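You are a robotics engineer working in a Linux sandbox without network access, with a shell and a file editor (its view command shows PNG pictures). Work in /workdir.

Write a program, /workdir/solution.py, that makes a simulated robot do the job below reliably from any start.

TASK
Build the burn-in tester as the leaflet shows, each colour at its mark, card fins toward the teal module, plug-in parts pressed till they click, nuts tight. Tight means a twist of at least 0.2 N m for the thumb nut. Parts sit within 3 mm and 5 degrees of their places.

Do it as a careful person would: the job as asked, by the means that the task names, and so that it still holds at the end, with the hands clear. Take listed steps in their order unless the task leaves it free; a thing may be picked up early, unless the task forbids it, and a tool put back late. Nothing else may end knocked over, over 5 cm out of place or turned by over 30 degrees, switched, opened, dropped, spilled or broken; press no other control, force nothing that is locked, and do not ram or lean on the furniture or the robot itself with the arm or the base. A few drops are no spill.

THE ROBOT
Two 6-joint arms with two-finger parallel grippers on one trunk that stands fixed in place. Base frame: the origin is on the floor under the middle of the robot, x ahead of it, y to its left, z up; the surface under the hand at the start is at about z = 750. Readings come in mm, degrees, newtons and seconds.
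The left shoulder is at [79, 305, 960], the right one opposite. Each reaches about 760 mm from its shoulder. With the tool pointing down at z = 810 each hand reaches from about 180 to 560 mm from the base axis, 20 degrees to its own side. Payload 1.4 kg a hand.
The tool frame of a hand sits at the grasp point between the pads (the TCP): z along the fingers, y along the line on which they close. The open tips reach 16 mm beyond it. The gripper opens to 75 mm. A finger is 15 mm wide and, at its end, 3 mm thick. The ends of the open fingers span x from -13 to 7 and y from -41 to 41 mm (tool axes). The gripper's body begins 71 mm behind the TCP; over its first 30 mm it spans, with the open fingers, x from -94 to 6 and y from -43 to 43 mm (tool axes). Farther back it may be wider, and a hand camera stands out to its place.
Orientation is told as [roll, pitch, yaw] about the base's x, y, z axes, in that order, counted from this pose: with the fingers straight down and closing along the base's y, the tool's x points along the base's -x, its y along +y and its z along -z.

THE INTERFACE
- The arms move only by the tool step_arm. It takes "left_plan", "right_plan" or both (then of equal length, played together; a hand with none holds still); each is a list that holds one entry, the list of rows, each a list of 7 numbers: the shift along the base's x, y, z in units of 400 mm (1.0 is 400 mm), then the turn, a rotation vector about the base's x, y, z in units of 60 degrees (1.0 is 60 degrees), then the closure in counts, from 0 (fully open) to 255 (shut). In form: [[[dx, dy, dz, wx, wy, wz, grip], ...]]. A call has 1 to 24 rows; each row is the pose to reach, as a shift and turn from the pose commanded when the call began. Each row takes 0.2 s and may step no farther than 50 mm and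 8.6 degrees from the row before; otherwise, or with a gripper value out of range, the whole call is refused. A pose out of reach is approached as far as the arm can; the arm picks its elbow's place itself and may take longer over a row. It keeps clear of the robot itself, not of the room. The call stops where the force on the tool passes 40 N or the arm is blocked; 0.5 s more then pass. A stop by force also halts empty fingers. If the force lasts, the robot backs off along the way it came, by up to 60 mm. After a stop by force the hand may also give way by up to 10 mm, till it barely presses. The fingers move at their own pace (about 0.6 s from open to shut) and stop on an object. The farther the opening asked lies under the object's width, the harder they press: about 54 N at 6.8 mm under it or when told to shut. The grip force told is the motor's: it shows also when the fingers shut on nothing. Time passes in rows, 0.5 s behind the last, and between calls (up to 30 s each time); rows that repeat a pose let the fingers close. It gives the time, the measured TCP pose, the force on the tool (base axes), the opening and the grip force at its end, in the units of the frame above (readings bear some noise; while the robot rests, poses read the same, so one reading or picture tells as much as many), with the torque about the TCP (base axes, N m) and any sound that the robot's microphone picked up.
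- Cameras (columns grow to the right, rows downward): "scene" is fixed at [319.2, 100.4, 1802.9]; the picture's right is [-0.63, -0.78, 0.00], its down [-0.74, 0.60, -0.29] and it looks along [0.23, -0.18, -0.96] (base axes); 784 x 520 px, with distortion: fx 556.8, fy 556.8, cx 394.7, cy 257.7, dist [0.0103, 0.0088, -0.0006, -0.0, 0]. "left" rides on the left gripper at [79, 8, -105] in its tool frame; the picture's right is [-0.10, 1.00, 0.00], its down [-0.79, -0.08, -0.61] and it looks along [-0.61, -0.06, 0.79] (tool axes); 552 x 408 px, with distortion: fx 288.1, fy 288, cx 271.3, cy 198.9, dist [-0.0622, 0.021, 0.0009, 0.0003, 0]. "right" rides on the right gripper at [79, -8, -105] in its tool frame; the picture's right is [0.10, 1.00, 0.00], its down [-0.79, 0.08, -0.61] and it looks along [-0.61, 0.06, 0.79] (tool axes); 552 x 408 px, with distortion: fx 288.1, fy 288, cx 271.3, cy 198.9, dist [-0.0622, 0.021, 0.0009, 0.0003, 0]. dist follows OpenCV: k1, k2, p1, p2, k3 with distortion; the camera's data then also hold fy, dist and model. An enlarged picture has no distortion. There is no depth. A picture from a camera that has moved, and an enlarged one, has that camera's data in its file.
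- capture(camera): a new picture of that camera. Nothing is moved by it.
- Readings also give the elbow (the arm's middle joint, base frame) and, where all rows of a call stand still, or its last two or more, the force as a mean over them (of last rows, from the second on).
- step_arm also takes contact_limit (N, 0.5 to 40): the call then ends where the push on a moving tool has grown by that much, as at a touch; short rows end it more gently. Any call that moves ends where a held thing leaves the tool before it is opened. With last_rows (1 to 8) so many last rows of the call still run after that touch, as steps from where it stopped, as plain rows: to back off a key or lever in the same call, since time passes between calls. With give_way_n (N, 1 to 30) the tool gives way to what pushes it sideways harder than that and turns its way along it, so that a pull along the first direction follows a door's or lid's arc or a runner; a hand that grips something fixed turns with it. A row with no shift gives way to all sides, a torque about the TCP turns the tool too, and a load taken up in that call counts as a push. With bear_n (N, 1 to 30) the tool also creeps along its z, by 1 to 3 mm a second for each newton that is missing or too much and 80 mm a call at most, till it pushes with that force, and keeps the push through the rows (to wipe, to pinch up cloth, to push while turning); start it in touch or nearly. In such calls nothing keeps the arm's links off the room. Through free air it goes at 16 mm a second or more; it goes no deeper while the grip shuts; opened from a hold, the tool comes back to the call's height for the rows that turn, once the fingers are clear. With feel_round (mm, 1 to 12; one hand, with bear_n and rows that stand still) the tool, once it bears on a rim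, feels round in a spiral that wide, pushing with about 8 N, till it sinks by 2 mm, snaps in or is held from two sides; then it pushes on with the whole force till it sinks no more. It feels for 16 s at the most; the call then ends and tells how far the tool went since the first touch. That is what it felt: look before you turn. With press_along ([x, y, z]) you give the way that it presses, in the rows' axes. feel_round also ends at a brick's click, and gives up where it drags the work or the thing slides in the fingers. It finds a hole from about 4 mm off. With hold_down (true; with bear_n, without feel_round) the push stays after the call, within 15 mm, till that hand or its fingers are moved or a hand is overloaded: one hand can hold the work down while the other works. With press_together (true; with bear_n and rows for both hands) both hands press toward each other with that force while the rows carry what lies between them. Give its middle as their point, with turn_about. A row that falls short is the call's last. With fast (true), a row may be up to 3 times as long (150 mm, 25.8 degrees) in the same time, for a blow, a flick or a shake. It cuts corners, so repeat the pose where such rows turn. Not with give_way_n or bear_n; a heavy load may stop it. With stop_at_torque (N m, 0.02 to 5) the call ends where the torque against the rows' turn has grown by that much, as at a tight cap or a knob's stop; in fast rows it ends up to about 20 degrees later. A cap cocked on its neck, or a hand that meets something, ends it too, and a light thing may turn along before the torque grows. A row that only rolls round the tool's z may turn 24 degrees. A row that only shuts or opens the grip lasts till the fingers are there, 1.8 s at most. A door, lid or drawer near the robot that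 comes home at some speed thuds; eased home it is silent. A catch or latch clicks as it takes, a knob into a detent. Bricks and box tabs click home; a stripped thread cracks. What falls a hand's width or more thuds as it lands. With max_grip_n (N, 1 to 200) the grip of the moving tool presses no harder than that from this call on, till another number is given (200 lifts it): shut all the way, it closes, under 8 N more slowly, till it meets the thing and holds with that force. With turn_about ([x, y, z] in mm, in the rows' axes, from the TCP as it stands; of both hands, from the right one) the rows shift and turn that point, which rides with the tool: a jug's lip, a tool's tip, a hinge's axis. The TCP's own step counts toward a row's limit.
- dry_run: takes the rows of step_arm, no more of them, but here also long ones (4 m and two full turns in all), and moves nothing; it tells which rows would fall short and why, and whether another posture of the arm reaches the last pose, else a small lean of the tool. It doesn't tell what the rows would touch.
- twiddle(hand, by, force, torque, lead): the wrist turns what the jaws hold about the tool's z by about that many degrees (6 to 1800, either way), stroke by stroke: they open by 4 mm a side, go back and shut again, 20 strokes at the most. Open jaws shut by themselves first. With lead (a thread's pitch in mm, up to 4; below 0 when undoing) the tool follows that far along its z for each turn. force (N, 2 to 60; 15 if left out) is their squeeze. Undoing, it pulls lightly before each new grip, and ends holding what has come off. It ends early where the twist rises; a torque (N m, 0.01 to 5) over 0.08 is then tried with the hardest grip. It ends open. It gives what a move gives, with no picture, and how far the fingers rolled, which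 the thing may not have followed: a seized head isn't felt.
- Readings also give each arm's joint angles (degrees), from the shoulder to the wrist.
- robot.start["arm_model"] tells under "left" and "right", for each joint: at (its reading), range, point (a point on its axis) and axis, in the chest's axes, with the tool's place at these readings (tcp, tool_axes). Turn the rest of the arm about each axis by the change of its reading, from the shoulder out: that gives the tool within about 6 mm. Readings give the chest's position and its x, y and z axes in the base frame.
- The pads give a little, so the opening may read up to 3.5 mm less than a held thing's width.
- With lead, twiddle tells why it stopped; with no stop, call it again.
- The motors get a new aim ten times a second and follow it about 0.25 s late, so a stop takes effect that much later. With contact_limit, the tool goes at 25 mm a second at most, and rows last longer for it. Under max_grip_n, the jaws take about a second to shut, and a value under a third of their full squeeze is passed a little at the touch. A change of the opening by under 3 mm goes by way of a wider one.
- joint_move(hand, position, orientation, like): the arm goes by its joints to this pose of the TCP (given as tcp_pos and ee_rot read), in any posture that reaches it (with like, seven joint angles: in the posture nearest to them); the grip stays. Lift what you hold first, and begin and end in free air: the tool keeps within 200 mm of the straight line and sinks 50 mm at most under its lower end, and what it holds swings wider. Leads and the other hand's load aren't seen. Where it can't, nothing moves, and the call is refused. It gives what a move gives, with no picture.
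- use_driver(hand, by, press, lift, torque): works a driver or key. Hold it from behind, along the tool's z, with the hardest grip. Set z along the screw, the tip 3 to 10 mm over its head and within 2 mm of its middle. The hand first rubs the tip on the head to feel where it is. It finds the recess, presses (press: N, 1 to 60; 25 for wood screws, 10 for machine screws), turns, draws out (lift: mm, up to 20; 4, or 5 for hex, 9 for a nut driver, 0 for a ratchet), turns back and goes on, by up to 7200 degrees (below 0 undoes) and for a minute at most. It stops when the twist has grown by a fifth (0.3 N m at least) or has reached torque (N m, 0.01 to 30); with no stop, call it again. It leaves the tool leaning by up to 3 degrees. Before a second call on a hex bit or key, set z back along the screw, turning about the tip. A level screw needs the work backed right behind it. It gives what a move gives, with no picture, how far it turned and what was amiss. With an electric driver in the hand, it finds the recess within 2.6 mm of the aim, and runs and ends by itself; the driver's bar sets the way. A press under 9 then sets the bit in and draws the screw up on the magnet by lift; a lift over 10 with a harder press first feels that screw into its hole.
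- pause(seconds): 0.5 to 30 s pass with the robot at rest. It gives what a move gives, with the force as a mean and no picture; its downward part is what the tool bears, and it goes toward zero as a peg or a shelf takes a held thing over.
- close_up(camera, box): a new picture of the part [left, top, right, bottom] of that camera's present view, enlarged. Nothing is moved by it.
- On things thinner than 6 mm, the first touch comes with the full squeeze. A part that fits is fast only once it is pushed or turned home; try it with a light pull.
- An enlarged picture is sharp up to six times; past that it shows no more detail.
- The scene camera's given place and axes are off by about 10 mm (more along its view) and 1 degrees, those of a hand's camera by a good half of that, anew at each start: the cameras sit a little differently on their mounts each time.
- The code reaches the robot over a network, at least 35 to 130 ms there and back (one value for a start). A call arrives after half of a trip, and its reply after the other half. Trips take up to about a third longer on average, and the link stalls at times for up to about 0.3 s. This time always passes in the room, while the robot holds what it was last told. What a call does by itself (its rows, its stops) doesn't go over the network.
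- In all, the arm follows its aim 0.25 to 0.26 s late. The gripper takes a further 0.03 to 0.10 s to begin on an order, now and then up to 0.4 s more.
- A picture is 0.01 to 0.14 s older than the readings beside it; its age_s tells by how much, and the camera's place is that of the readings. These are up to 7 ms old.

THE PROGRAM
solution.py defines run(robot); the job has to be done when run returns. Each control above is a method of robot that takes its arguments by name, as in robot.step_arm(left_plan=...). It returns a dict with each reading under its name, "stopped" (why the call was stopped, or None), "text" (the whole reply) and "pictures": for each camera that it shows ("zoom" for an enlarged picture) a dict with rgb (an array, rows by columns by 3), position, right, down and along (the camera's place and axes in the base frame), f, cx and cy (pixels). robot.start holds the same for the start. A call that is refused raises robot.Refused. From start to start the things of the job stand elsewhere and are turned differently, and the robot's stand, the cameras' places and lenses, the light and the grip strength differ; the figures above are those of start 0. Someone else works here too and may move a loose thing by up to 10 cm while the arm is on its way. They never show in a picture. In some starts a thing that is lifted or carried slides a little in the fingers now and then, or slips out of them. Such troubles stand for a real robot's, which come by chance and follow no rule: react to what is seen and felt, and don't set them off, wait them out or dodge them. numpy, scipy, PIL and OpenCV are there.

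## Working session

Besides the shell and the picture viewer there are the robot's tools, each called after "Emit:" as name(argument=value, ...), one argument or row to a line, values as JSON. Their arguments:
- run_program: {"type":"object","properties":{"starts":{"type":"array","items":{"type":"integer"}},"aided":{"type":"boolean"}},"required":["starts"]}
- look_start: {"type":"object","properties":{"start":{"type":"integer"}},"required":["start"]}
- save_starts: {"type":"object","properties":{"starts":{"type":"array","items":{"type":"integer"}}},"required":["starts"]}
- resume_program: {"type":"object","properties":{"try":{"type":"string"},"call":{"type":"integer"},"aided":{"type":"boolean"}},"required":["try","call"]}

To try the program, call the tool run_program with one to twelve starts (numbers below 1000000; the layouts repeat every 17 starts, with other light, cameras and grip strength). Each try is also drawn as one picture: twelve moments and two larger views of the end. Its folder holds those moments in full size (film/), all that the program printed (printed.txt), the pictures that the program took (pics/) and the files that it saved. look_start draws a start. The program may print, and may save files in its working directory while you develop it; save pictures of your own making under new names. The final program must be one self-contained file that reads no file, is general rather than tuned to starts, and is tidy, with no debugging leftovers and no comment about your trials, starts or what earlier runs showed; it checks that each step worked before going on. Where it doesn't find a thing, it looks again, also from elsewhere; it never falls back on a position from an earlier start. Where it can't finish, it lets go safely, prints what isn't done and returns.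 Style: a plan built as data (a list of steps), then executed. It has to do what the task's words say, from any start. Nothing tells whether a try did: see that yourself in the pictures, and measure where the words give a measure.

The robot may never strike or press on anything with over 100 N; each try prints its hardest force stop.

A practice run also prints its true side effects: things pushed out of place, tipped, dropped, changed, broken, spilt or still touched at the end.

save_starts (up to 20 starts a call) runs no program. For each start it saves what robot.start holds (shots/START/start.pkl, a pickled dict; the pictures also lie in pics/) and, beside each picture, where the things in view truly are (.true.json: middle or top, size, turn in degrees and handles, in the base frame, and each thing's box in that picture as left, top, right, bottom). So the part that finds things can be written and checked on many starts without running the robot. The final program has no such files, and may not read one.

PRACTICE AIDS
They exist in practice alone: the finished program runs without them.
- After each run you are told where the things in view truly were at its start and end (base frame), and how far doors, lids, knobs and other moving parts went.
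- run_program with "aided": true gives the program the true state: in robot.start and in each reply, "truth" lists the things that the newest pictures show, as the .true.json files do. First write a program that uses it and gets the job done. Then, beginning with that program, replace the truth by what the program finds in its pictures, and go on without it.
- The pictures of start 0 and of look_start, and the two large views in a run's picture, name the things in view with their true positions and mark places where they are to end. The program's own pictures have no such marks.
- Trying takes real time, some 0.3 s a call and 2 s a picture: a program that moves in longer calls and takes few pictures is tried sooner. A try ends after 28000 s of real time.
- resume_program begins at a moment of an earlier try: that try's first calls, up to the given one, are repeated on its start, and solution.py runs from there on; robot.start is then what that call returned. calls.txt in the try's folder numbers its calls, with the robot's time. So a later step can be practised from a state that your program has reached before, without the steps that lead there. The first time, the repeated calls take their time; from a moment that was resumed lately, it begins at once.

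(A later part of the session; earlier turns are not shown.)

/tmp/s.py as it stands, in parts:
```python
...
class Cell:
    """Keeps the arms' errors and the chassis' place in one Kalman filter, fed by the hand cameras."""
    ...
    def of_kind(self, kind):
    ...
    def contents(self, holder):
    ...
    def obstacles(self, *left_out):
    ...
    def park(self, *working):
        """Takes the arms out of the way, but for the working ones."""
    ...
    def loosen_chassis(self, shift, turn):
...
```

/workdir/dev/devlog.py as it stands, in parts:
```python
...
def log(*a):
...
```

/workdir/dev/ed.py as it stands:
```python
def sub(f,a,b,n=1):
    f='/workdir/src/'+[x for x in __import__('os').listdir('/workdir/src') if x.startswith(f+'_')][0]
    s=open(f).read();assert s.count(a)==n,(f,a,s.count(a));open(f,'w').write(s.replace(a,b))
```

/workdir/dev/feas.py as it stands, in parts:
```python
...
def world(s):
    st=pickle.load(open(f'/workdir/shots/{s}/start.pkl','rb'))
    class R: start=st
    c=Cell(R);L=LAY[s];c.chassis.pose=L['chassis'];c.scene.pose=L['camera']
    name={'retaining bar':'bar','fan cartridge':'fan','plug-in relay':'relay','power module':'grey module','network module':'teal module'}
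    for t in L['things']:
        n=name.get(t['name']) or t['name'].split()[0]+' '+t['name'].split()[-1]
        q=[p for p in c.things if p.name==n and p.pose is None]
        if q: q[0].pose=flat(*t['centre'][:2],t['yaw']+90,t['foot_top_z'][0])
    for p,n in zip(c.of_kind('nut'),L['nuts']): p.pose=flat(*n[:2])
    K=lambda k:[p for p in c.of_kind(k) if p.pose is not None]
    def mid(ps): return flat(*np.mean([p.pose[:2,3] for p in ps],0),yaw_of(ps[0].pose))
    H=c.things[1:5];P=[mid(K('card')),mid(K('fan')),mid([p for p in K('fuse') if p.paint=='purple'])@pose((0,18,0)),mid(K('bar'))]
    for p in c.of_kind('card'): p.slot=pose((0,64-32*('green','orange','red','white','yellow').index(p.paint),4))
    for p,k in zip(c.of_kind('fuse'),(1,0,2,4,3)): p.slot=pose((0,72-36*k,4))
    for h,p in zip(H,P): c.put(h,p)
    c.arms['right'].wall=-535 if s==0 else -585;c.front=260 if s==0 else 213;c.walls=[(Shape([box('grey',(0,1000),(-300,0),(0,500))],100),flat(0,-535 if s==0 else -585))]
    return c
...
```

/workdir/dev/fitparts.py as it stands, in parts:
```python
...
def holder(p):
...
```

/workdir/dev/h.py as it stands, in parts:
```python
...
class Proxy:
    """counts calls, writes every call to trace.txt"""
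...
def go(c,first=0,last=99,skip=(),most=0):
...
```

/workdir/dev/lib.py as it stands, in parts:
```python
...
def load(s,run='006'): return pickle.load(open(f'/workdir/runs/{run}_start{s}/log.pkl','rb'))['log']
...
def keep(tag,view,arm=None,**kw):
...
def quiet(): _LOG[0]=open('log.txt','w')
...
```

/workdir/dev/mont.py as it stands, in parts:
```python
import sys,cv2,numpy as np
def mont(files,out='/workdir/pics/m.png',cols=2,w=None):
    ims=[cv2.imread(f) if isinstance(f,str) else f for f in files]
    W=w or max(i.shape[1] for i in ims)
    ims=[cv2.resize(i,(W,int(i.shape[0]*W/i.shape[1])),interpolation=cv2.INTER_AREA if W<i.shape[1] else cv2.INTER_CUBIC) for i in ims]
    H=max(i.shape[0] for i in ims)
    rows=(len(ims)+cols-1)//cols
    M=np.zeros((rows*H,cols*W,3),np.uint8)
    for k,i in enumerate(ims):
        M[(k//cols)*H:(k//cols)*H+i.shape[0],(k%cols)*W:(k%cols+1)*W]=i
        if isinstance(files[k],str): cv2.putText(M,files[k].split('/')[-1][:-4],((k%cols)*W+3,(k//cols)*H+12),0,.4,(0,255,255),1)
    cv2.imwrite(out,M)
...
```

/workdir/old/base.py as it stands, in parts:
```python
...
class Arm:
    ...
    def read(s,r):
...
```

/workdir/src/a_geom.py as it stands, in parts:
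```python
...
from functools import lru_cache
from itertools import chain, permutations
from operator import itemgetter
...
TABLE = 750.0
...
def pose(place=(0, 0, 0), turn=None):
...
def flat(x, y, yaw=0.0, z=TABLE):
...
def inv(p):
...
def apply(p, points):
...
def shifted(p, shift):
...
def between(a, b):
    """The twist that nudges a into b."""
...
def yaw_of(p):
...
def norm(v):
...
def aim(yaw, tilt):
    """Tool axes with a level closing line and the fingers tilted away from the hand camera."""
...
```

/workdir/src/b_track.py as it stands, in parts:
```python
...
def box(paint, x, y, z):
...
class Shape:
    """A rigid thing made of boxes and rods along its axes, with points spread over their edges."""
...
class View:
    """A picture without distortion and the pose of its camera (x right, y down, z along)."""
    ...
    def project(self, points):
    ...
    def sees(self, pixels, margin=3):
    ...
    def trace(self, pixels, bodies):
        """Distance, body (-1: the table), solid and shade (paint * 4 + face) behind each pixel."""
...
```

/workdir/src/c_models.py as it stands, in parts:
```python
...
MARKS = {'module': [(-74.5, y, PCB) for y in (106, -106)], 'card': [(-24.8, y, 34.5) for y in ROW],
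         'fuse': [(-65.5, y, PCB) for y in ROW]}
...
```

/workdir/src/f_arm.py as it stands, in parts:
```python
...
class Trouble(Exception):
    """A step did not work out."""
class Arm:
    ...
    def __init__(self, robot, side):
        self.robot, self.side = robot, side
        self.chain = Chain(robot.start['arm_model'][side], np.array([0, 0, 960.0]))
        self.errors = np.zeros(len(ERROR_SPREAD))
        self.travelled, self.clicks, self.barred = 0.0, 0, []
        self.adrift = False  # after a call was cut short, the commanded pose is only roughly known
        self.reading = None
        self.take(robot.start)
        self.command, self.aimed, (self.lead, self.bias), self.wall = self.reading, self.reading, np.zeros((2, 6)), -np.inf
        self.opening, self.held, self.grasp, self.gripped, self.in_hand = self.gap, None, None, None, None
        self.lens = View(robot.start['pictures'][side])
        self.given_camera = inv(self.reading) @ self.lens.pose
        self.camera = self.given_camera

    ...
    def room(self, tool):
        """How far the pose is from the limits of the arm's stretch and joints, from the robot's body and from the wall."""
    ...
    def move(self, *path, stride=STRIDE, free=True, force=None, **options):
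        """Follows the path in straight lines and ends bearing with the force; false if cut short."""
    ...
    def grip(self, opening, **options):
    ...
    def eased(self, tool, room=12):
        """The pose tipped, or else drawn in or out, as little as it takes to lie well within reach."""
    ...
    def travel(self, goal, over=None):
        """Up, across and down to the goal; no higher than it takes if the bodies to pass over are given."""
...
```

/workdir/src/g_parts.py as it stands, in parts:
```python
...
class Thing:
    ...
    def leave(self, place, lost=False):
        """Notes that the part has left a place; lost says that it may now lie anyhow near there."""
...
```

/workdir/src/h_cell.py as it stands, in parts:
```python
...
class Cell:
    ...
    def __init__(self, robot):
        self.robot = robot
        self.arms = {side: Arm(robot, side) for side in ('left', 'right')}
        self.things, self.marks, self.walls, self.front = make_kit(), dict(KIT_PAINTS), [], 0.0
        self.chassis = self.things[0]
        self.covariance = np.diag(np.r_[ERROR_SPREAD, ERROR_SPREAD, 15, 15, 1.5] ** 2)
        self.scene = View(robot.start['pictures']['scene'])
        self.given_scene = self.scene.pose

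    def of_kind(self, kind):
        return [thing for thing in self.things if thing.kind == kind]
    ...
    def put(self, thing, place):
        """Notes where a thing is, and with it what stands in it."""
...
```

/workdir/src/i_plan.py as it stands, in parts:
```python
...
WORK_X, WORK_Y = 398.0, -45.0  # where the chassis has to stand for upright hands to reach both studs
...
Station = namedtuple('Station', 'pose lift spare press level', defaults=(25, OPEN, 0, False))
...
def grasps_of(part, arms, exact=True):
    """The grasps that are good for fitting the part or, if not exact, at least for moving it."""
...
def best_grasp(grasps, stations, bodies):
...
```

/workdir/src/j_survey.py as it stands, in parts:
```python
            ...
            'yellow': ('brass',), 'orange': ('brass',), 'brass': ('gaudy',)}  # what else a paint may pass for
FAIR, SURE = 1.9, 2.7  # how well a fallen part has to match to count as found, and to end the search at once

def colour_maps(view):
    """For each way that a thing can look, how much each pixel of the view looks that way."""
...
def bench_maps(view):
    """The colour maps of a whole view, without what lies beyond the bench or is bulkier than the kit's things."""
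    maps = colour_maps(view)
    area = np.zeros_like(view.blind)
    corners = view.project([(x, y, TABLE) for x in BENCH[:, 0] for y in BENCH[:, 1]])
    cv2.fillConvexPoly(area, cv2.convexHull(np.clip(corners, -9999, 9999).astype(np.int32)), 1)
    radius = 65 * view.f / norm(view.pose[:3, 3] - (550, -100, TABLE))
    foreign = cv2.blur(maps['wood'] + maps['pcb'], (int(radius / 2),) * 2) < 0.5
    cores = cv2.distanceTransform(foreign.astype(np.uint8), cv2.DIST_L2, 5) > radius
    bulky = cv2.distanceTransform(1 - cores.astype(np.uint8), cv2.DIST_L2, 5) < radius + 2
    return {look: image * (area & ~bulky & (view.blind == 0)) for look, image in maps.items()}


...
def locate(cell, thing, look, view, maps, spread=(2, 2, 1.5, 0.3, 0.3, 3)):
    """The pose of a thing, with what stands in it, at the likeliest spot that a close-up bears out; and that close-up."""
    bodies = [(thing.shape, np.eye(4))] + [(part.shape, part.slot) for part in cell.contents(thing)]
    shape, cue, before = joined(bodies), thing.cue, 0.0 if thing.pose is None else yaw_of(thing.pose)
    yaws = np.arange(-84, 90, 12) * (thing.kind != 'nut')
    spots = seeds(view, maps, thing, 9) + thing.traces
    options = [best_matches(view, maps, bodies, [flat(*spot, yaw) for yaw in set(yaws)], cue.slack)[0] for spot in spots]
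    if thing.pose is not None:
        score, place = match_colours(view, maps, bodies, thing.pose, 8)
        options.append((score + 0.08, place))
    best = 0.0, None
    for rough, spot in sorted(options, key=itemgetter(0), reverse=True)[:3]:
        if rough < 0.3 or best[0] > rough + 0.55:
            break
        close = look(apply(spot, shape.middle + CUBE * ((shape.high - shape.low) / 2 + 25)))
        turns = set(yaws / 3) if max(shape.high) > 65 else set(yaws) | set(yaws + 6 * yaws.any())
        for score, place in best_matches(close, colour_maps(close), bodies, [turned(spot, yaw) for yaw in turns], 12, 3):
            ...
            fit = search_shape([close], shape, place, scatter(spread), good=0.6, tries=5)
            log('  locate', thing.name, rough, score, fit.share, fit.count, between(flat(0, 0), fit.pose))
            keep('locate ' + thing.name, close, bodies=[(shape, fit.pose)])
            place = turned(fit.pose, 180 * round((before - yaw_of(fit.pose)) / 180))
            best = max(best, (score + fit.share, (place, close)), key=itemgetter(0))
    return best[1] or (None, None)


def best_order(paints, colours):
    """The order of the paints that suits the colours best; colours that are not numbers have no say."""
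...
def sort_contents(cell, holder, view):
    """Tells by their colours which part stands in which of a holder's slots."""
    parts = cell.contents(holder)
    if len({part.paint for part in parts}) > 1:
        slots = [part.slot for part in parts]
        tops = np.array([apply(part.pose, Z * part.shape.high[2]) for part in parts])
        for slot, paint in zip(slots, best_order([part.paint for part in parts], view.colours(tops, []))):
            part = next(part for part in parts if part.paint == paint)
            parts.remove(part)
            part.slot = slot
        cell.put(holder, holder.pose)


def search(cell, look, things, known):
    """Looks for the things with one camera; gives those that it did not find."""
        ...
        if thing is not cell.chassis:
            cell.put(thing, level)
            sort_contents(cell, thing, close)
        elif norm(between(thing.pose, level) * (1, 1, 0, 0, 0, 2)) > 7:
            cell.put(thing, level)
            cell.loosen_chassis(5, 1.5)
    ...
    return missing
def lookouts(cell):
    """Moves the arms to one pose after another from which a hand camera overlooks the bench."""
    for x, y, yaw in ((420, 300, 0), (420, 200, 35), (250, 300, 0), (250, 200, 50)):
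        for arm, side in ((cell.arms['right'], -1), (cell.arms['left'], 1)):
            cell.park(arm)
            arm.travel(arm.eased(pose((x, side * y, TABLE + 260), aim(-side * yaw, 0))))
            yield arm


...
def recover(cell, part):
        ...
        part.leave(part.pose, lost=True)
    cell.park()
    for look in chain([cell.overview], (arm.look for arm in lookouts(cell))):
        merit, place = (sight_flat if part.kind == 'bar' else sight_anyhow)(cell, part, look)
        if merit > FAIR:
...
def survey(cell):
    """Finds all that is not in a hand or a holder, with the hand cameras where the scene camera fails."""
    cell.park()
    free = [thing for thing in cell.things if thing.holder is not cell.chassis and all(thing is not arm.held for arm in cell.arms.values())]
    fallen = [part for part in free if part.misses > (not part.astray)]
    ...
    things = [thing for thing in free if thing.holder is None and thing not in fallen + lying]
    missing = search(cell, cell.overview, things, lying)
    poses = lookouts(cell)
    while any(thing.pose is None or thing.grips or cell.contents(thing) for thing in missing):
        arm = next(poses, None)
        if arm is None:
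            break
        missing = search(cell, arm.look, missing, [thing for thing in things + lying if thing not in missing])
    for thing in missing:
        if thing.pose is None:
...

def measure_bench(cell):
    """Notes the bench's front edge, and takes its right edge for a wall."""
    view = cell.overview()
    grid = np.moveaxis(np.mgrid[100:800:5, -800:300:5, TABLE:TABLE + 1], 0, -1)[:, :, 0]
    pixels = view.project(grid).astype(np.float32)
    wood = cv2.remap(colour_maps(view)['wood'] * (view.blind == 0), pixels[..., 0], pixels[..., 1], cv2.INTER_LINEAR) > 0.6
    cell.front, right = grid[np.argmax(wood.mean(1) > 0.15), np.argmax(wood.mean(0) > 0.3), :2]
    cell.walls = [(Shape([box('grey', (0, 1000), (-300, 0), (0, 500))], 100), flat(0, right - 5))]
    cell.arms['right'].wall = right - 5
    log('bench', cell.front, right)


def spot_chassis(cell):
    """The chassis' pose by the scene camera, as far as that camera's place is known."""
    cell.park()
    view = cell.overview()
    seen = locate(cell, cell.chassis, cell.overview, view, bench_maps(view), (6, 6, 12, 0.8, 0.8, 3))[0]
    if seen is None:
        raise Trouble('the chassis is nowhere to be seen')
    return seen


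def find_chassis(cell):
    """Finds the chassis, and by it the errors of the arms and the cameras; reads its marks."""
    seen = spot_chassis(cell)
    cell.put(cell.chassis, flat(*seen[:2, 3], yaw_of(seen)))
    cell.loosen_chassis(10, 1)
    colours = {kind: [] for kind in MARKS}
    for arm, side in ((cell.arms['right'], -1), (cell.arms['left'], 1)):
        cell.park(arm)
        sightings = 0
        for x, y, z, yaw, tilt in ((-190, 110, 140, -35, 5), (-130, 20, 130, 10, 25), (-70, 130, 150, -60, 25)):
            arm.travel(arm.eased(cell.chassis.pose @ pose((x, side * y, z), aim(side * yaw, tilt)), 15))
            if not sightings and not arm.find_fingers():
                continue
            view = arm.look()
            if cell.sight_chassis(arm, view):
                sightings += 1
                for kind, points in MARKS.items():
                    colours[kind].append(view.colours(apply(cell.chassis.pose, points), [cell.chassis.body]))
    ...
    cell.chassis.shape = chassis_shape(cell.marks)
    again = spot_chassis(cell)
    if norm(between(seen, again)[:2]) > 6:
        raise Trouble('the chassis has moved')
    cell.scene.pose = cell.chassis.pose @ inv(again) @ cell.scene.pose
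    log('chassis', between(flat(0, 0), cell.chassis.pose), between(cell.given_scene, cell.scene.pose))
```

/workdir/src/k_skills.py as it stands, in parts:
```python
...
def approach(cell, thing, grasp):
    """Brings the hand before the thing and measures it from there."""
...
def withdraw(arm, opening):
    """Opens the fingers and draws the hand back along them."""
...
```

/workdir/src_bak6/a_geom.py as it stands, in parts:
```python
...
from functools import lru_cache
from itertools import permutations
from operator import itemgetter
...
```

Emit:
save_starts(
  starts=[1020,1021,1022,1023,1024,1025,1026,1027,1028,1029,1030,1031,1032,1033,1034,1035,1036,1037,1038,1039],
)

```text
shots/1020: start.pkl, pics/000_scene.true.json, pics/000_right.true.json, pics/000_left.true.json
shots/1021: start.pkl, pics/000_scene.true.json, pics/000_right.true.json, pics/000_left.true.json
shots/1022: start.pkl, pics/000_scene.true.json, pics/000_right.true.json, pics/000_left.true.json
shots/1023: start.pkl, pics/000_scene.true.json, pics/000_right.true.json, pics/000_left.true.json
shots/1024: start.pkl, pics/000_scene.true.json, pics/000_right.true.json, pics/000_left.true.json
shots/1025: start.pkl, pics/000_scene.true.json, pics/000_right.true.json, pics/000_left.true.json
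shots/1026: start.pkl, pics/000_scene.true.json, pics/000_right.true.json, pics/000_left.true.json
shots/1027: start.pkl, pics/000_scene.true.json, pics/000_right.true.json, pics/000_left.true.json
shots/1028: start.pkl, pics/000_scene.true.json, pics/000_right.true.json, pics/000_left.true.json
shots/1029: start.pkl, pics/000_scene.true.json, pics/000_right.true.json, pics/000_left.true.json
shots/1030: start.pkl, pics/000_scene.true.json, pics/000_right.true.json, pics/000_left.true.json
shots/1031: start.pkl, pics/000_scene.true.json, pics/000_right.true.json, pics/000_left.true.json
shots/1032: start.pkl, pics/000_scene.true.json, pics/000_right.true.json, pics/000_left.true.json
shots/1033: start.pkl, pics/000_scene.true.json, pics/000_right.true.json, pics/000_left.true.json
shots/1034: start.pkl, pics/000_scene.true.json, pics/000_right.true.json, pics/000_left.true.json
shots/1035: start.pkl, pics/000_scene.true.json, pics/000_right.true.json, pics/000_left.true.json
shots/1036: start.pkl, pics/000_scene.true.json, pics/000_right.true.json, pics/000_left.true.json
shots/1037: start.pkl, pics/000_scene.true.json, pics/000_right.true.json, pics/000_left.true.json
shots/1038: start.pkl, pics/000_scene.true.json, pics/000_right.true.json, pics/000_left.true.json
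shots/1039: start.pkl, pics/000_scene.true.json, pics/000_right.true.json, pics/000_left.true.json
```

Emit:
save_starts(
  starts=[1040,1041,1042,1043,1044,1045,1046,1047,1048,1049,1050,1051,1052,1053,1054,1055,1056,1057,1058,1059],
)

```text
shots/1040: start.pkl, pics/000_scene.true.json, pics/000_right.true.json, pics/000_left.true.json
shots/1041: start.pkl, pics/000_scene.true.json, pics/000_right.true.json, pics/000_left.true.json
shots/1042: start.pkl, pics/000_scene.true.json, pics/000_right.true.json, pics/000_left.true.json
shots/1043: start.pkl, pics/000_scene.true.json, pics/000_right.true.json, pics/000_left.true.json
shots/1044: start.pkl, pics/000_scene.true.json, pics/000_right.true.json, pics/000_left.true.json
shots/1045: start.pkl, pics/000_scene.true.json, pics/000_right.true.json, pics/000_left.true.json
shots/1046: start.pkl, pics/000_scene.true.json, pics/000_right.true.json, pics/000_left.true.json
shots/1047: start.pkl, pics/000_scene.true.json, pics/000_right.true.json, pics/000_left.true.json
shots/1048: start.pkl, pics/000_scene.true.json, pics/000_right.true.json, pics/000_left.true.json
shots/1049: start.pkl, pics/000_scene.true.json, pics/000_right.true.json, pics/000_left.true.json
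shots/1050: start.pkl, pics/000_scene.true.json, pics/000_right.true.json, pics/000_left.true.json
shots/1051: start.pkl, pics/000_scene.true.json, pics/000_right.true.json, pics/000_left.true.json
shots/1052: start.pkl, pics/000_scene.true.json, pics/000_right.true.json, pics/000_left.true.json
shots/1053: start.pkl, pics/000_scene.true.json, pics/000_right.true.json, pics/000_left.true.json
shots/1054: start.pkl, pics/000_scene.true.json, pics/000_right.true.json, pics/000_left.true.json
shots/1055: start.pkl, pics/000_scene.true.json, pics/000_right.true.json, pics/000_left.true.json
shots/1056: start.pkl, pics/000_scene.true.json, pics/000_right.true.json, pics/000_left.true.json
shots/1057: start.pkl, pics/000_scene.true.json, pics/000_right.true.json, pics/000_left.true.json
shots/1058: start.pkl, pics/000_scene.true.json, pics/000_right.true.json, pics/000_left.true.json
shots/1059: start.pkl, pics/000_scene.true.json, pics/000_right.true.json, pics/000_left.true.json
```

Emit:
save_starts(
  starts=[1060,1061,1062,1063,1064,1065,1066,1067,1068,1069,1070,1071,1072,1073,1074,1075,1076,1077,1078,1079],
)

```text
shots/1060: start.pkl, pics/000_scene.true.json, pics/000_right.true.json, pics/000_left.true.json
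shots/1061: start.pkl, pics/000_scene.true.json, pics/000_right.true.json, pics/000_left.true.json
shots/1062: start.pkl, pics/000_scene.true.json, pics/000_right.true.json, pics/000_left.true.json
shots/1063: start.pkl, pics/000_scene.true.json, pics/000_right.true.json, pics/000_left.true.json
shots/1064: start.pkl, pics/000_scene.true.json, pics/000_right.true.json, pics/000_left.true.json
shots/1065: start.pkl, pics/000_scene.true.json, pics/000_right.true.json, pics/000_left.true.json
shots/1066: start.pkl, pics/000_scene.true.json, pics/000_right.true.json, pics/000_left.true.json
shots/1067: start.pkl, pics/000_scene.true.json, pics/000_right.true.json, pics/000_left.true.json
shots/1068: start.pkl, pics/000_scene.true.json, pics/000_right.true.json, pics/000_left.true.json
shots/1069: start.pkl, pics/000_scene.true.json, pics/000_right.true.json, pics/000_left.true.json
shots/1070: start.pkl, pics/000_scene.true.json, pics/000_right.true.json, pics/000_left.true.json
shots/1071: start.pkl, pics/000_scene.true.json, pics/000_right.true.json, pics/000_left.true.json
shots/1072: start.pkl, pics/000_scene.true.json, pics/000_right.true.json, pics/000_left.true.json
shots/1073: start.pkl, pics/000_scene.true.json, pics/000_right.true.json, pics/000_left.true.json
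shots/1074: start.pkl, pics/000_scene.true.json, pics/000_right.true.json, pics/000_left.true.json
shots/1075: start.pkl, pics/000_scene.true.json, pics/000_right.true.json, pics/000_left.true.json
shots/1076: start.pkl, pics/000_scene.true.json, pics/000_right.true.json, pics/000_left.true.json
shots/1077: start.pkl, pics/000_scene.true.json, pics/000_right.true.json, pics/000_left.true.json
shots/1078: start.pkl, pics/000_scene.true.json, pics/000_right.true.json, pics/000_left.true.json
shots/1079: start.pkl, pics/000_scene.true.json, pics/000_right.true.json, pics/000_left.true.json
```

Emit:
save_starts(
  starts=[1080,1081,1082,1083,1084,1085,1086,1087,1088,1089,1090,1091,1092,1093,1094,1095,1096,1097,53,56],
)

```text
shots/1080: start.pkl, pics/000_scene.true.json, pics/000_right.true.json, pics/000_left.true.json
shots/1081: start.pkl, pics/000_scene.true.json, pics/000_right.true.json, pics/000_left.true.json
shots/1082: start.pkl, pics/000_scene.true.json, pics/000_right.true.json, pics/000_left.true.json
shots/1083: start.pkl, pics/000_scene.true.json, pics/000_right.true.json, pics/000_left.true.json
shots/1084: start.pkl, pics/000_scene.true.json, pics/000_right.true.json, pics/000_left.true.json
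shots/1085: start.pkl, pics/000_scene.true.json, pics/000_right.true.json, pics/000_left.true.json
shots/1086: start.pkl, pics/000_scene.true.json, pics/000_right.true.json, pics/000_left.true.json
shots/1087: start.pkl, pics/000_scene.true.json, pics/000_right.true.json, pics/000_left.true.json
shots/1088: start.pkl, pics/000_scene.true.json, pics/000_right.true.json, pics/000_left.true.json
shots/1089: start.pkl, pics/000_scene.true.json, pics/000_right.true.json, pics/000_left.true.json
shots/1090: start.pkl, pics/000_scene.true.json, pics/000_right.true.json, pics/000_left.true.json
shots/1091: start.pkl, pics/000_scene.true.json, pics/000_right.true.json, pics/000_left.true.json
shots/1092: start.pkl, pics/000_scene.true.json, pics/000_right.true.json, pics/000_left.true.json
shots/1093: start.pkl, pics/000_scene.true.json, pics/000_right.true.json, pics/000_left.true.json
shots/1094: start.pkl, pics/000_scene.true.json, pics/000_right.true.json, pics/000_left.true.json
shots/1095: start.pkl, pics/000_scene.true.json, pics/000_right.true.json, pics/000_left.true.json
shots/1096: start.pkl, pics/000_scene.true.json, pics/000_right.true.json, pics/000_left.true.json
shots/1097: start.pkl, pics/000_scene.true.json, pics/000_right.true.json, pics/000_left.true.json
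shots/53: start.pkl, pics/000_scene.true.json, pics/000_right.true.json, pics/000_left.true.json
shots/56: start.pkl, pics/000_scene.true.json, pics/000_right.true.json, pics/000_left.true.json
```

```bash
cd /workdir; cat > /tmp/c4.py <<'E'
from h import *
S=sorted(int(d) for d in os.listdir('/workdir/shots'))
rows=[]
for s in S:
    st=pickle.load(open('/workdir/shots/%d/start.pkl'%s,'rb'));v=View(st['pictures']['scene'])
    p=v.pose[:3,3];d=p-(550,-80,750)
    rows.append((np.degrees(np.arctan2(d[2],np.hypot(*d[:2]))),s,p.round(),round(v.f/norm(d),2),v.sees(v.project([(x,y,750) for x in(330,780) for y in(-520,330)])).sum()))
rows.sort(key=lambda r:r[0])
print(len(rows),np.percentile([r[0] for r in rows],[0,10,25,50,75,100]).round())
for r in rows[:40]: print(round(r[0]),*r[1:])
print('scale',np.percentile([r[3] for r in rows],[0,10,25,50,75,100]))
ims=[]
for r in rows[:20]:
    st=pickle.load(open('/workdir/shots/%d/start.pkl'%r[1],'rb'));im=cv2.resize(np.asarray(st['pictures']['scene']['rgb'])[...,::-1],(392,260),interpolation=cv2.INTER_AREA)
    cv2.putText(im,str(r[1]),(5,20),0,0.7,(0,255,255),2);ims.append(im)
cv2.imwrite('/workdir/pics/m.png',np.vstack([np.hstack(ims[i:i+4]) for i in range(0,20,4)]))
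E
dev/py /tmp/c4.py
```

```text
117 [17. 53. 69. 73. 76. 80.]
17 1067 [-159. 1447. 1263.] 0.4 4
18 1089 [  64.  734. 1060.] 0.7 3
18 1061 [ 127.  806. 1073.] 0.67 3
19 1093 [  46.  738. 1082.] 0.68 3
25 1044 [ -48.  680. 1193.] 0.65 2
26 53 [  33.  620. 1176.] 0.69 3
26 1039 [  73.  644. 1178.] 0.68 3
28 1072 [ 645.  794. 1219.] 0.7 2
46 1074 [  -3.  750. 1794.] 0.48 4
50 1019 [ -33.  282. 1582.] 0.65 3
52 11 [ -26.  288. 1627.] 0.62 3
52 1087 [  -1.  287. 1605.] 0.64 3
53 1086 [ 152.  444. 1622.] 0.42 4
55 3 [  59.  338. 1659.] 0.56 3
55 1028 [ 100.  345. 1646.] 0.53 3
56 1031 [  24.  246. 1683.] 0.62 3
58 1036 [ 134.  323. 1676.] 0.54 3
59 1063 [ 103.  268. 1684.] 0.59 3
66 1010 [ 261.  270. 1781.] 0.48 4
67 1076 [ 339.  285. 1762.] 0.46 3
67 1084 [ 134.   27. 1783.] 0.53 4
67 1056 [ 308.  273. 1782.] 0.48 4
68 1068 [   9.   31. 2096.] 0.48 4
68 1082 [ 184.  135. 1800.] 0.44 4
68 7 [ 280.  242. 1796.] 0.48 4
69 1048 [ 143.    1. 1805.] 0.56 4
69 1040 [ 228. -331. 1797.] 0.48 4
69 1022 [ 333.  261. 1792.] 0.48 4
69 1090 [ 152.  -30. 1786.] 0.51 4
69 1025 [ 152.  -63. 1780.] 0.47 4
69 1006 [ 310.  246. 1800.] 0.46 3
69 1085 [ 174.   27. 1782.] 0.49 4
69 2 [ 307.  349. 2059.] 0.5 4
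69 1080 [ 164.  -56. 1782.] 0.56 4
70 1004 [ 378.  262. 1776.] 0.42 4
70 1097 [ 161. -399. 2105.] 0.48 4
70 1043 [ 377.  260. 1781.] 0.45 4
70 1069 [ 290.  204. 1794.] 0.45 3
70 1029 [ 171.  -77. 1785.] 0.54 4
70 1007 [ 210.   70. 1773.] 0.54 4
scale [0.39 0.43 0.46 0.49 0.53 0.7 ]
```

View /workdir/pics/m.png

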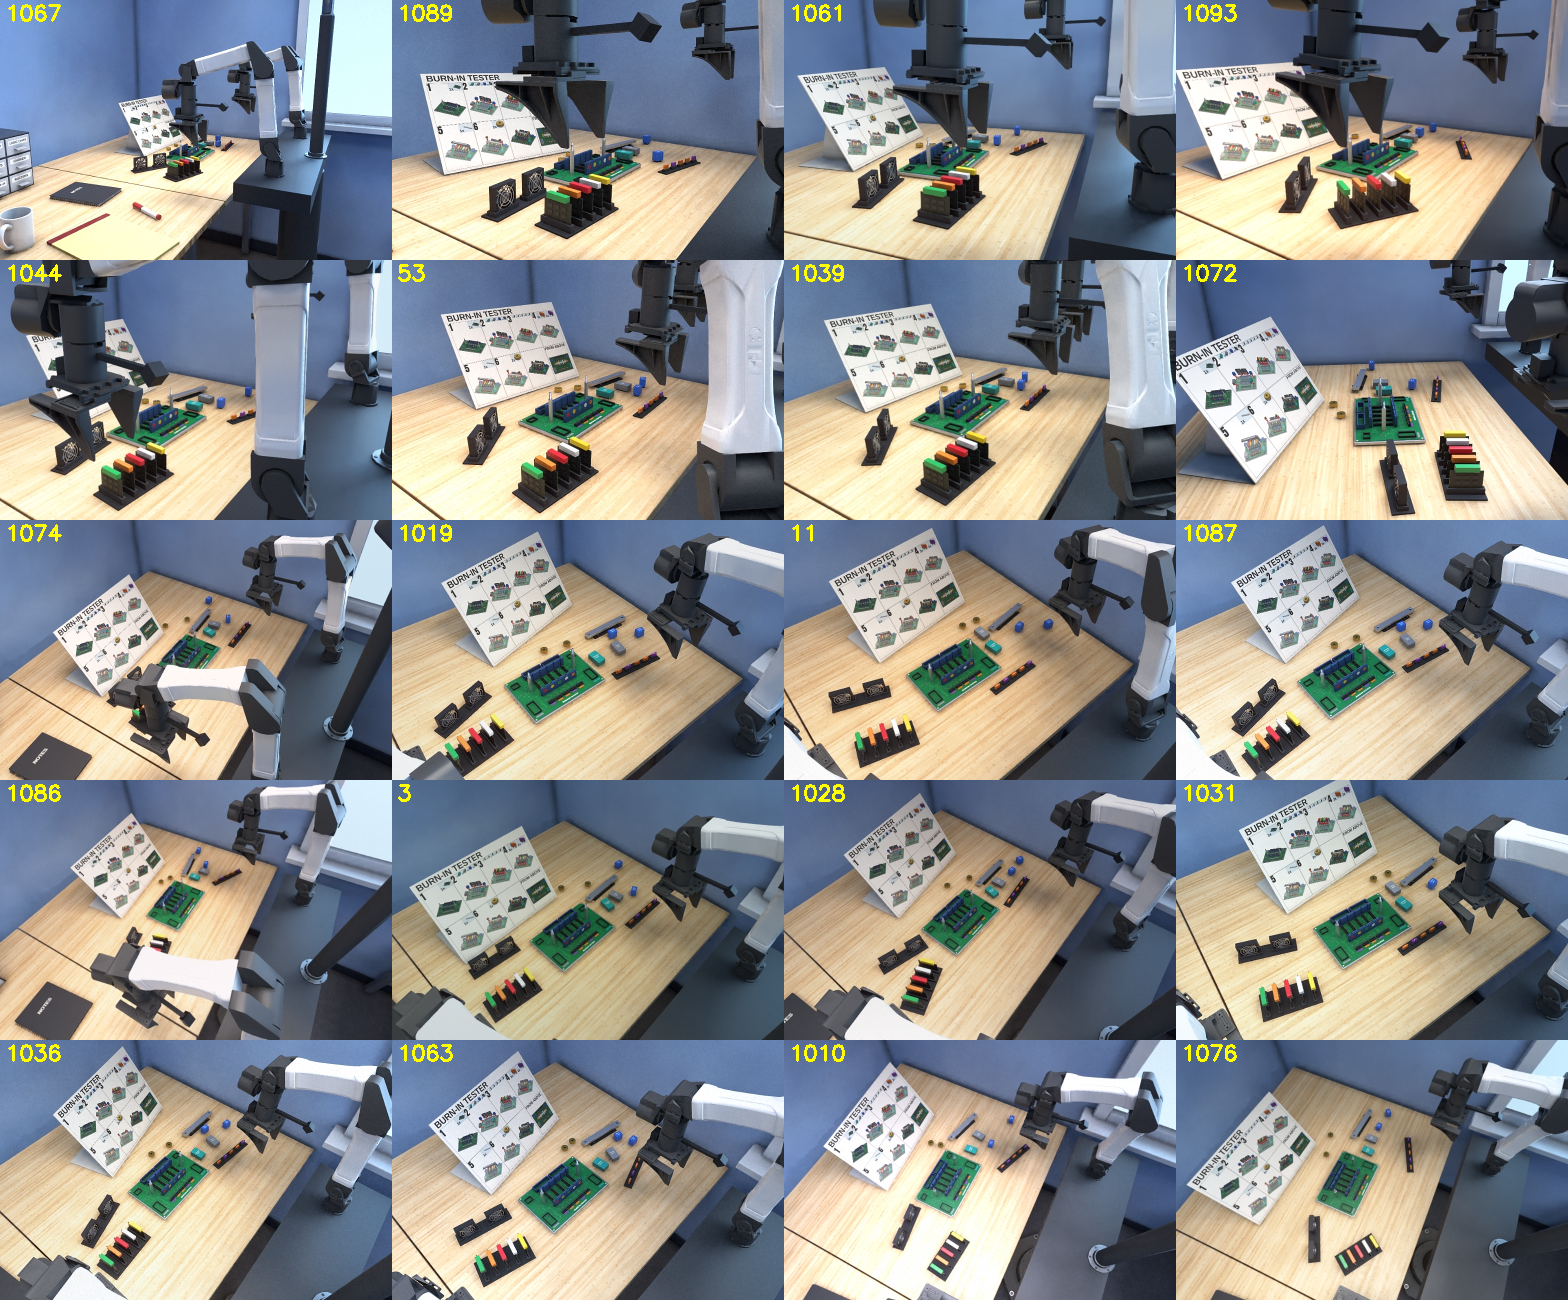

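```bash
cd /workdir; cat > /tmp/c5.py <<'E'
from h import *
import re,collections
D=collections.defaultdict(list)
for f in sorted(glob.glob('/workdir/runs/03[015]_start*/log.txt')):
    prev=None
    for l in open(f):
        m=re.search(r'locate ([a-z ]+?) ([\d.]+) ([\d.]+) ([\d.]+) (\d+)',l)
        if m:
            k=m[1];x=(float(m[3]),float(m[4]),int(m[5]),f.split('/')[3])
            if prev==k: D[k][-1]=max(D[k][-1],x,key=lambda x:x[0]+x[1])
            else: D[k].append(x)
        prev=m and m[1]
for k,v in D.items():
    v.sort(key=lambda x:x[1]);a=np.array([x[:3] for x in v])
    print(k,len(v),'score',np.percentile(a[:,0],[0,10,50]).round(2),'share',np.percentile(a[:,1],[10,50]).round(2),'count',np.percentile(a[:,2],[0,50]),[(x[0],x[1],x[3][1:3]+x[3][9:]) for x in v[:5]])
st=pickle.load(open('/workdir/shots/53/start.pkl','rb'))
class R: start=st
c=Cell(R);a=c.arms['right']
for x in (260,330,400):
  print(x,[(z,[int(a.room(pose((x,-230,TABLE+z),aim(0,t)))) for t in (-15,0,10,20,30)]) for z in (220,260,300,340)])
E
dev/py /tmp/c5.py
```

```text
chassis 185 score [0.42 0.56 0.78] share [0.82 0.88] count [252. 924.] [(0.42, 0.3, '3556'), (0.43, 0.3, '3556'), (0.43, 0.31, '3556'), (0.43, 0.31, '3556'), (0.42, 0.34, '3556')]
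card rack 112 score [0.48 0.79 0.85] share [0.7 0.8] count [  6.  422.5] [(0.48, 0.21, '3141'), (0.49, 0.23, '3141'), (0.93, 0.29, '3138'), (0.92, 0.44, '3138'), (0.95, 0.58, '3558')]
fan tray 110 score [0.89 0.92 0.95] share [0.93 0.98] count [  8. 535.] [(0.95, 0.55, '3559'), (0.92, 0.59, '3559'), (0.97, 0.88, '3026'), (0.92, 0.88, '3138'), (0.93, 0.88, '3138')]
fuse strip 110 score [0.37 0.83 0.94] share [0.76 0.97] count [165. 532.] [(0.37, 0.35, '3136'), (0.37, 0.35, '3136'), (0.37, 0.36, '3136'), (0.37, 0.36, '3136'), (0.37, 0.36, '3136')]
bar rest 110 score [0.53 0.87 0.91] share [0.9  0.93] count [ 87.  434.5] [(0.53, 0.62, '3140'), (0.53, 0.63, '3140'), (0.53, 0.66, '3140'), (0.88, 0.85, '3559'), (0.93, 0.85, '3559')]
grey module 70 score [0.61 0.76 0.84] share [0.61 0.76] count [ 45. 128.] [(0.65, 0.41, '3145'), (0.65, 0.41, '3145'), (0.76, 0.42, '3146'), (0.76, 0.53, '3140'), (0.76, 0.55, '3146')]
teal module 70 score [0.65 0.75 0.8 ] share [0.75 0.94] count [ 54. 157.] [(0.66, 0.65, '3145'), (0.81, 0.66, '3136'), (0.77, 0.67, '3029'), (0.77, 0.67, '3029'), (0.72, 0.67, '3145')]
relay 150 score [0.61 0.69 0.78] share [0.81 0.98] count [ 64. 145.] [(0.72, 0.54, '3140'), (0.72, 0.55, '3140'), (0.72, 0.59, '3140'), (0.72, 0.59, '3140'), (0.7, 0.62, '3140')]
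nut 175 score [0.82 0.95 0.97] share [0.82 0.95] count [ 50. 133.] [(0.97, 0.63, '3033'), (0.96, 0.68, '3550'), (0.98, 0.7, '3033'), (0.96, 0.7, '3033'), (0.96, 0.7, '3033')]
bar 8 score [0.76 0.76 0.78] share [0.71 0.75] count [218.  256.5] [(0.77, 0.7, '3140'), (0.78, 0.71, '3140'), (0.78, 0.73, '3140'), (0.9, 0.75, '3138'), (0.9, 0.75, '3138')]
260 [(220, [15, 58, 62, 41, 22]), (260, [-20, 22, 51, 71, 50]), (300, [-57, -14, 16, 46, 77]), (340, [-98, -52, -20, 11, 44])]
330 [(220, [-3, 55, 94, 92, 74]), (260, [-40, 18, 58, 98, 94]), (300, [-81, -20, 20, 61, 103]), (340, [-136, -64, -20, 23, 67])]
400 [(220, [-47, 34, 84, 134, 136]), (260, [-99, -5, 47, 98, 142]), (300, [-155, -54, 5, 60, 111]), (340, [-169, -132, -46, 17, 74])]
```

```bash
cd /workdir; cat > /tmp/e.py <<'E'
from ed import sub
sub('j','''    cores = cv2.distanceTransform(foreign.astype(np.uint8), cv2.DIST_L2, 5) > radius
    bulky = cv2.distanceTransform(1 - cores.astype(np.uint8), cv2.DIST_L2, 5) < radius + 2
''','''    cores = cv2.connectedComponents((cv2.distanceTransform(foreign.astype(np.uint8), cv2.DIST_L2, 5) > radius).astype(np.uint8))[1]
    outlying = np.isin(cores, cores[(area == 0) & (cores > 0)])
    bulky = cv2.distanceTransform(1 - outlying.astype(np.uint8), cv2.DIST_L2, 5) < radius + 2
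''')
sub('j','without what lies beyond the bench or is bulkier than the kit\'s things.','without what lies beyond the bench and bulky things that reach into it.')
sub('j','''            best = max(best, (score + fit.share, (place, close)), key=itemgetter(0))
    return best[1] or (None, None)
''','''            best = max(best, (score + fit.merit, (place, close)), key=itemgetter(0))
    return best[1] if best[0] > cue.least + BORNE_OUT else (None, None)
''')
sub('j','''            log('  locate', thing.name, rough, score, fit.share, fit.count, between(flat(0, 0), fit.pose))''','''            log('  locate', thing.name, rough, score, fit.share, fit.count, fit.merit, between(flat(0, 0), fit.pose))''')
sub('j','''FAIR, SURE = 1.9, 2.7 ''','''BORNE_OUT = 0.6  # how much its edges have to add to the least match of a thing's colours
FAIR, SURE = 1.9, 2.7 ''')
sub('j','''    """Tells by their colours which part stands in which of a holder's slots."""
    parts = cell.contents(holder)
    if len({part.paint for part in parts}) > 1:
        slots = [part.slot for part in parts]
        tops = np.array([apply(part.pose, Z * part.shape.high[2]) for part in parts])
        for slot, paint in zip(slots, best_order([part.paint for part in parts], view.colours(tops, []))):
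            part = next(part for part in parts if part.paint == paint)
            parts.remove(part)
            part.slot = slot
        cell.put(holder, holder.pose)
''','''    """Tells by their colours which part stands in which of a holder's slots; false if the view shows too few of them."""
    parts = cell.contents(holder)
    if len({part.paint for part in parts}) < 2:
        return True
    slots = [part.slot for part in parts]
    colours = view.colours(np.array([apply(part.pose, Z * part.shape.high[2]) for part in parts]), [])
    for slot, paint in zip(slots, best_order([part.paint for part in parts], colours)):
        part = next(part for part in parts if part.paint == paint)
        parts.remove(part)
        part.slot = slot
    cell.put(holder, holder.pose)
    return np.isnan(colours[:, 0]).sum() < 2
''')
sub('j','''            cell.put(thing, level)
            sort_contents(cell, thing, close)
''','''            cell.put(thing, level)
            if not sort_contents(cell, thing, close):
                missing.append(thing)
''')
sub('j','''    """Moves the arms to one pose after another from which a hand camera overlooks the bench."""
    for x, y, yaw in ((420, 300, 0), (420, 200, 35), (250, 300, 0), (250, 200, 50)):
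        for arm, side in ((cell.arms['right'], -1), (cell.arms['left'], 1)):
            cell.park(arm)
            arm.travel(arm.eased(pose((x, side * y, TABLE + 260), aim(-side * yaw, 0))))
            yield arm
''','''    """Gives one way of looking over the bench after another, and takes a hand to where it looks from."""
    cell.park()
    if cell.scene_serves:
        yield cell.overview
    for x, y, yaw, tilt in ((340, 260, 0, 15), (470, 260, 15, 15), (260, 300, 0, 0), (300, 200, 50, 5)):
        for arm, side in ((cell.arms['right'], -1), (cell.arms['left'], 1)):
            cell.park(arm)
            arm.travel(arm.eased(pose((x, side * y, TABLE + 270), aim(-side * yaw, tilt))))
            yield arm.look
''')
sub('j','''    cell.park()
    for look in chain([cell.overview], (arm.look for arm in lookouts(cell))):
''','''    for look in lookouts(cell):
''')
sub('a','from itertools import chain, permutations','from itertools import permutations')
sub('j','''    """Finds all that is not in a hand or a holder, with the hand cameras where the scene camera fails."""
    cell.park()
''','''    """Finds all that is not in a hand or a holder, from as many places as it takes."""
''')
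sub('j','''    missing = search(cell, cell.overview, things, lying)
    poses = lookouts(cell)
    while any(thing.pose is None or thing.grips or cell.contents(thing) for thing in missing):
        arm = next(poses, None)
        if arm is None:
            break
        missing = search(cell, arm.look, missing, [thing for thing in things + lying if thing not in missing])
''','''    missing = things
    for look in lookouts(cell):
        missing = search(cell, look, missing, [thing for thing in things + lying if thing not in missing])
        if not any(thing.pose is None or thing.grips or cell.contents(thing) for thing in missing):
            break
''')
s=open('/workdir/src/j_survey.py').read()
a=s.index('def measure_bench');b=s.index('    colours = {kind: [] for kind in MARKS}')
s=s[:a]+'''def measure_bench(cell):
    """Notes the bench's front edge, and takes its right edge for a wall."""
    arm = cell.arms['right']
    cell.park(arm)
    arm.travel(arm.eased(pose((260, -330, TABLE + 220), aim(0, -10))))
    view = arm.look()
    grid = np.moveaxis(np.mgrid[100:420:4, -760:-100:4, TABLE:TABLE + 1], 0, -1)[:, :, 0]
    pixels = view.project(grid).astype(np.float32)
    shown = view.sees(pixels)
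    wood = shown & (cv2.remap(colour_maps(view)['wood'], pixels[..., 0], pixels[..., 1], cv2.INTER_LINEAR) > 0.5)
    cell.front, right = grid[(*(np.argmax(wood.sum(axis) > 0.25 * shown.sum(axis) + 2) for axis in (1, 0)), slice(2))]
    keep('bench', view, arm)
    log('bench', cell.front, right)
    if wood.sum() < 0.2 * shown.sum():
        raise Trouble('the bench is not to be made out')
    cell.walls = [(Shape([box('grey', (0, 1000), (-300, 0), (0, 500))], 100), flat(0, right - 5))]
    arm.wall = right - 5


def spot_chassis(cell, look):
    """The chassis' pose by a camera whose place is only roughly known, or None."""
    view = look()
    keep('whole for chassis', view)
    spread = (6, 6, 12, 0.8, 0.8, 3) if look == cell.overview else (10, 10, 14, 2.5, 2.5, 3)
    return locate(cell, cell.chassis, look, view, bench_maps(view), spread)[0]


def find_chassis(cell):
    """Finds the chassis, and by it the errors of the arms and the cameras; reads its marks."""
    for look in lookouts(cell):
        seen = spot_chassis(cell, look)
        if seen is not None:
            break
    else:
        raise Trouble('the chassis is nowhere to be seen')
    cell.scene_serves = look == cell.overview
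    cell.put(cell.chassis, flat(*seen[:2, 3], yaw_of(seen)))
    cell.loosen_chassis(*((10, 1) if cell.scene_serves else (25, 3)))
'''+s[b:]
open('/workdir/src/j_survey.py','w').write(s)
sub('j','''    again = spot_chassis(cell)
    if norm(between(seen, again)[:2]) > 6:
        raise Trouble('the chassis has moved')
    cell.scene.pose = cell.chassis.pose @ inv(again) @ cell.scene.pose
''','''    if cell.scene_serves:
        cell.park()
        again = spot_chassis(cell, look)
        if again is None or norm(between(seen, again)[:2]) > 6:
            raise Trouble('the chassis has moved')
        cell.scene.pose = cell.chassis.pose @ inv(again) @ cell.scene.pose
''')
sub('h','''        self.given_scene = self.scene.pose
''','''        self.given_scene = self.scene.pose
        self.scene_serves = self.scene.pose[2, 2] < -0.65  # from low down, the things hide each other
''')
E
dev/py /tmp/e.py; cat > /tmp/c6.py <<'E'
import re,glob,numpy as np
rows=[]
for f in sorted(glob.glob('/workdir/runs/03[15]_start*/log.txt')):
    L=open(f).read().split('\n')
    for i,l in enumerate(L):
        m=re.search(r'\d  at \[(.*?)\]',l)
        if m:
            at=np.array(m[1].split(),float)[:3]
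            for k in range(1,12):
                g=re.search(r'gripped \[(.*)\]',L[i+k])
                if g: rows.append((at,np.array(g[1].split(),float)[:3],k-1,f.split('/')[3]));break
n=np.linalg.norm
for k in sorted({r[2] for r in rows}):
    R=[r for r in rows if r[2]==k]
    print(k,len(R),'at',np.percentile([n(r[0]) for r in R],[50,90,100]).round(1),'gripped',np.percentile([n(r[1]) for r in R],[50,90,100]).round(1),'creep',np.percentile([n(r[1]-r[0]) for r in R],[50,90,100]).round(1))
for s in sorted({r[3] for r in rows}):
    R=[r for r in rows if r[3]==s];print(s[-2:],np.mean([n(r[0]) for r in R]).round(1),np.mean([n(r[1]) for r in R]).round(1),end=' | ')
E
dev/py /tmp/c6.py
```

```text
0 276 at [1.1 1.4 5.2] gripped [1.3 2.4 5.3] creep [0.9 2.  3.1]
2 122 at [2.  3.2 5.3] gripped [1.4 2.7 4.6] creep [2.1 3.9 6. ]
4 73 at [ 2.2  3.5 13.7] gripped [1.6 3.5 5. ] creep [ 2.1  4.3 10.7]
36 1.8 1.4 | 38 1.7 1.4 | 39 1.4 1.3 | 40 1.6 1.5 | 41 1.7 1.5 | 42 1.5 1.5 | 43 1.5 1.4 | 44 1.9 1.5 | 45 1.3 1.6 | 46 1.6 1.7 | 47 1.4 1.4 | 48 1.4 1.5 | 49 1.6 1.8 | 50 1.6 1.8 | 51 2.0 1.8 | 52 1.9 1.3 | 54 1.7 1.8 | 55 1.9 1.3 | 57 1.6 1.5 | 58 1.3 1.4 | 59 1.5 1.6 | 60 1.3 1.8 | 
```

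```bash
cd /workdir; cat > /tmp/c7.py <<'E'
import re,glob,numpy as np,collections
D=collections.defaultdict(list)
for f in sorted(glob.glob('/workdir/runs/035_start*/trace.txt')):
    last={}
    for l in open(f):
        m=re.match(r"(\d+) step_arm \{'(left|right)_plan': '(\d+) rows to \[(.*?)\]'(.*?)\} -> t[\d.]+ \[(.*?)\].* g([\d.]+)/([\d.]+)",l)
        if not m: continue
        if '_plan' in m[5]: last={};continue
        row=np.array(m[4].split(','),float);p=np.array(m[6].split(','),float);g=float(m[7]);F=float(m[8])
        if m[2] in last and m[3]=='1' and not row[:6].any():
            p0,g0,F0,r0=last[m[2]]
            k='still' if abs(g-g0)<1 else 'release' if F0>5 else 'grip %d'%(5*round(g/5)) if F>5 else 'free'
            D[k].append(np.r_[p-p0,(p-p0)@r0[:3]/(np.linalg.norm(r0[:3])+1e-9)])
        last[m[2]]=(p,g,F,row)
for k,v in sorted(D.items()):
    v=np.array(v);print(k,len(v),np.percentile(np.linalg.norm(v[:,:3],axis=1),[50,90,100]).round(1),'mean',v.mean(0).round(2),'sd',v.std(0).round(2))
E
dev/py /tmp/c7.py
```

```text
free 42 [0.7 1.5 2.5] mean [ 0.04  0.13 -0.27  0.1 ] sd [0.47 0.34 0.68 0.32]
grip 0 1 [2.1 2.1 2.1] mean [-0.8   1.5  -1.2   1.62] sd [0. 0. 0. 0.]
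grip 10 51 [1.1 2.3 3.7] mean [0.42 0.67 0.2  0.2 ] sd [0.69 0.73 0.63 0.52]
grip 20 18 [0.8 2.1 3.1] mean [ 0.15  0.09 -0.07  0.29] sd [1.2  0.44 0.39 0.42]
grip 25 64 [0.9 2.1 2.9] mean [0.46 0.1  0.16 0.29] sd [0.83 0.56 0.62 0.6 ]
grip 30 20 [1.3 2.2 2.4] mean [ 1.07 -0.09  0.11  0.3 ] sd [0.76 0.59 0.41 0.36]
grip 5 47 [0.7 1.5 3.1] mean [-0.    0.16 -0.23  0.31] sd [0.63 0.39 0.57 0.52]
grip 60 20 [0.9 1.4 1.5] mean [0.5  0.04 0.27 0.13] sd [0.45 0.51 0.4  0.4 ]
release 239 [0.9 2.3 7. ] mean [-0.16 -0.04 -0.09 -0.3 ] sd [0.84 0.92 0.96 1.27]
still 44 [0.2 0.8 1.4] mean [-0.05  0.07 -0.04  0.04] sd [0.2  0.37 0.2  0.33]
```

```bash
cd /workdir; cat > solution.py <<'E'
import sys;sys.path.insert(0,'/workdir/dev')
from h import *
import lib
def run(robot):
    quiet();lib.CAP[0]=1300
    c=Cell(Proxy(robot));s=int(os.getcwd().split('start')[-1]) if 'start' in os.getcwd() else int(abs(robot.start['right_tcp_pos'][0])*10)
    mode=int(abs(robot.start['right_tcp_pos'][0])*10+.5)%3
    go(c,0,4)
    if c.chassis.pose is None or c.chassis.pose[0,3]>WORK_X+10: return
    log('THINGS',*[(t.name,between(flat(0,0),t.pose).round()[[0,1,5]].tolist()) for t in c.things if t.holder is None or t.kind in('card','fuse')])
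    arm=c.arms['right'];out=[]
    fs=sorted(c.of_kind('fuse'),key=lambda p:-p.pose[1,3])
    try:
      for k,part in enumerate(fs):
        g=best_grasp(grasps_of(part,[arm]),[Station(part.pose)],c.obstacles(part))[1]
        before=part.pose;approach(c,part,g);out.append(between(before,part.pose).round(1)[[0,5]].tolist())
        if k==4: break
        goal=part.pose@g.pose@pose(Y*4*(-1)**k)
        for back in (30,20): arm.move(goal@pose(-Z*(back+10)),goal@pose(-Z*back),stride=12)
        arm.move(goal,stride=7);p0=arm.pose
        if mode==1: arm.grip(0,max_grip_n=5)
        if mode==2: arm.grip(g.width-0.8)
        p1=arm.pose;arm.grip(0,max_grip_n=200)
        log('EXP',mode,between(goal,p0)[:3],between(p0,p1)[:3],between(p0,arm.pose)[:3],arm.gap)
        arm.move(shifted(arm.pose,Z*28),stride=7,free=False);part.leave(part.pose)
        arm.travel(shifted(arm.pose,(270-arm.pose[0,3],-20*k,-15)));withdraw(arm,20)
    except Trouble as e: out.append(str(e))
    print('mode',mode,out)
E
grep -n "CAP" dev/lib.py dev/devlog.py | head -3
```

```text
dev/devlog.py:7:_LOG=[None];CAP=[4200]
```

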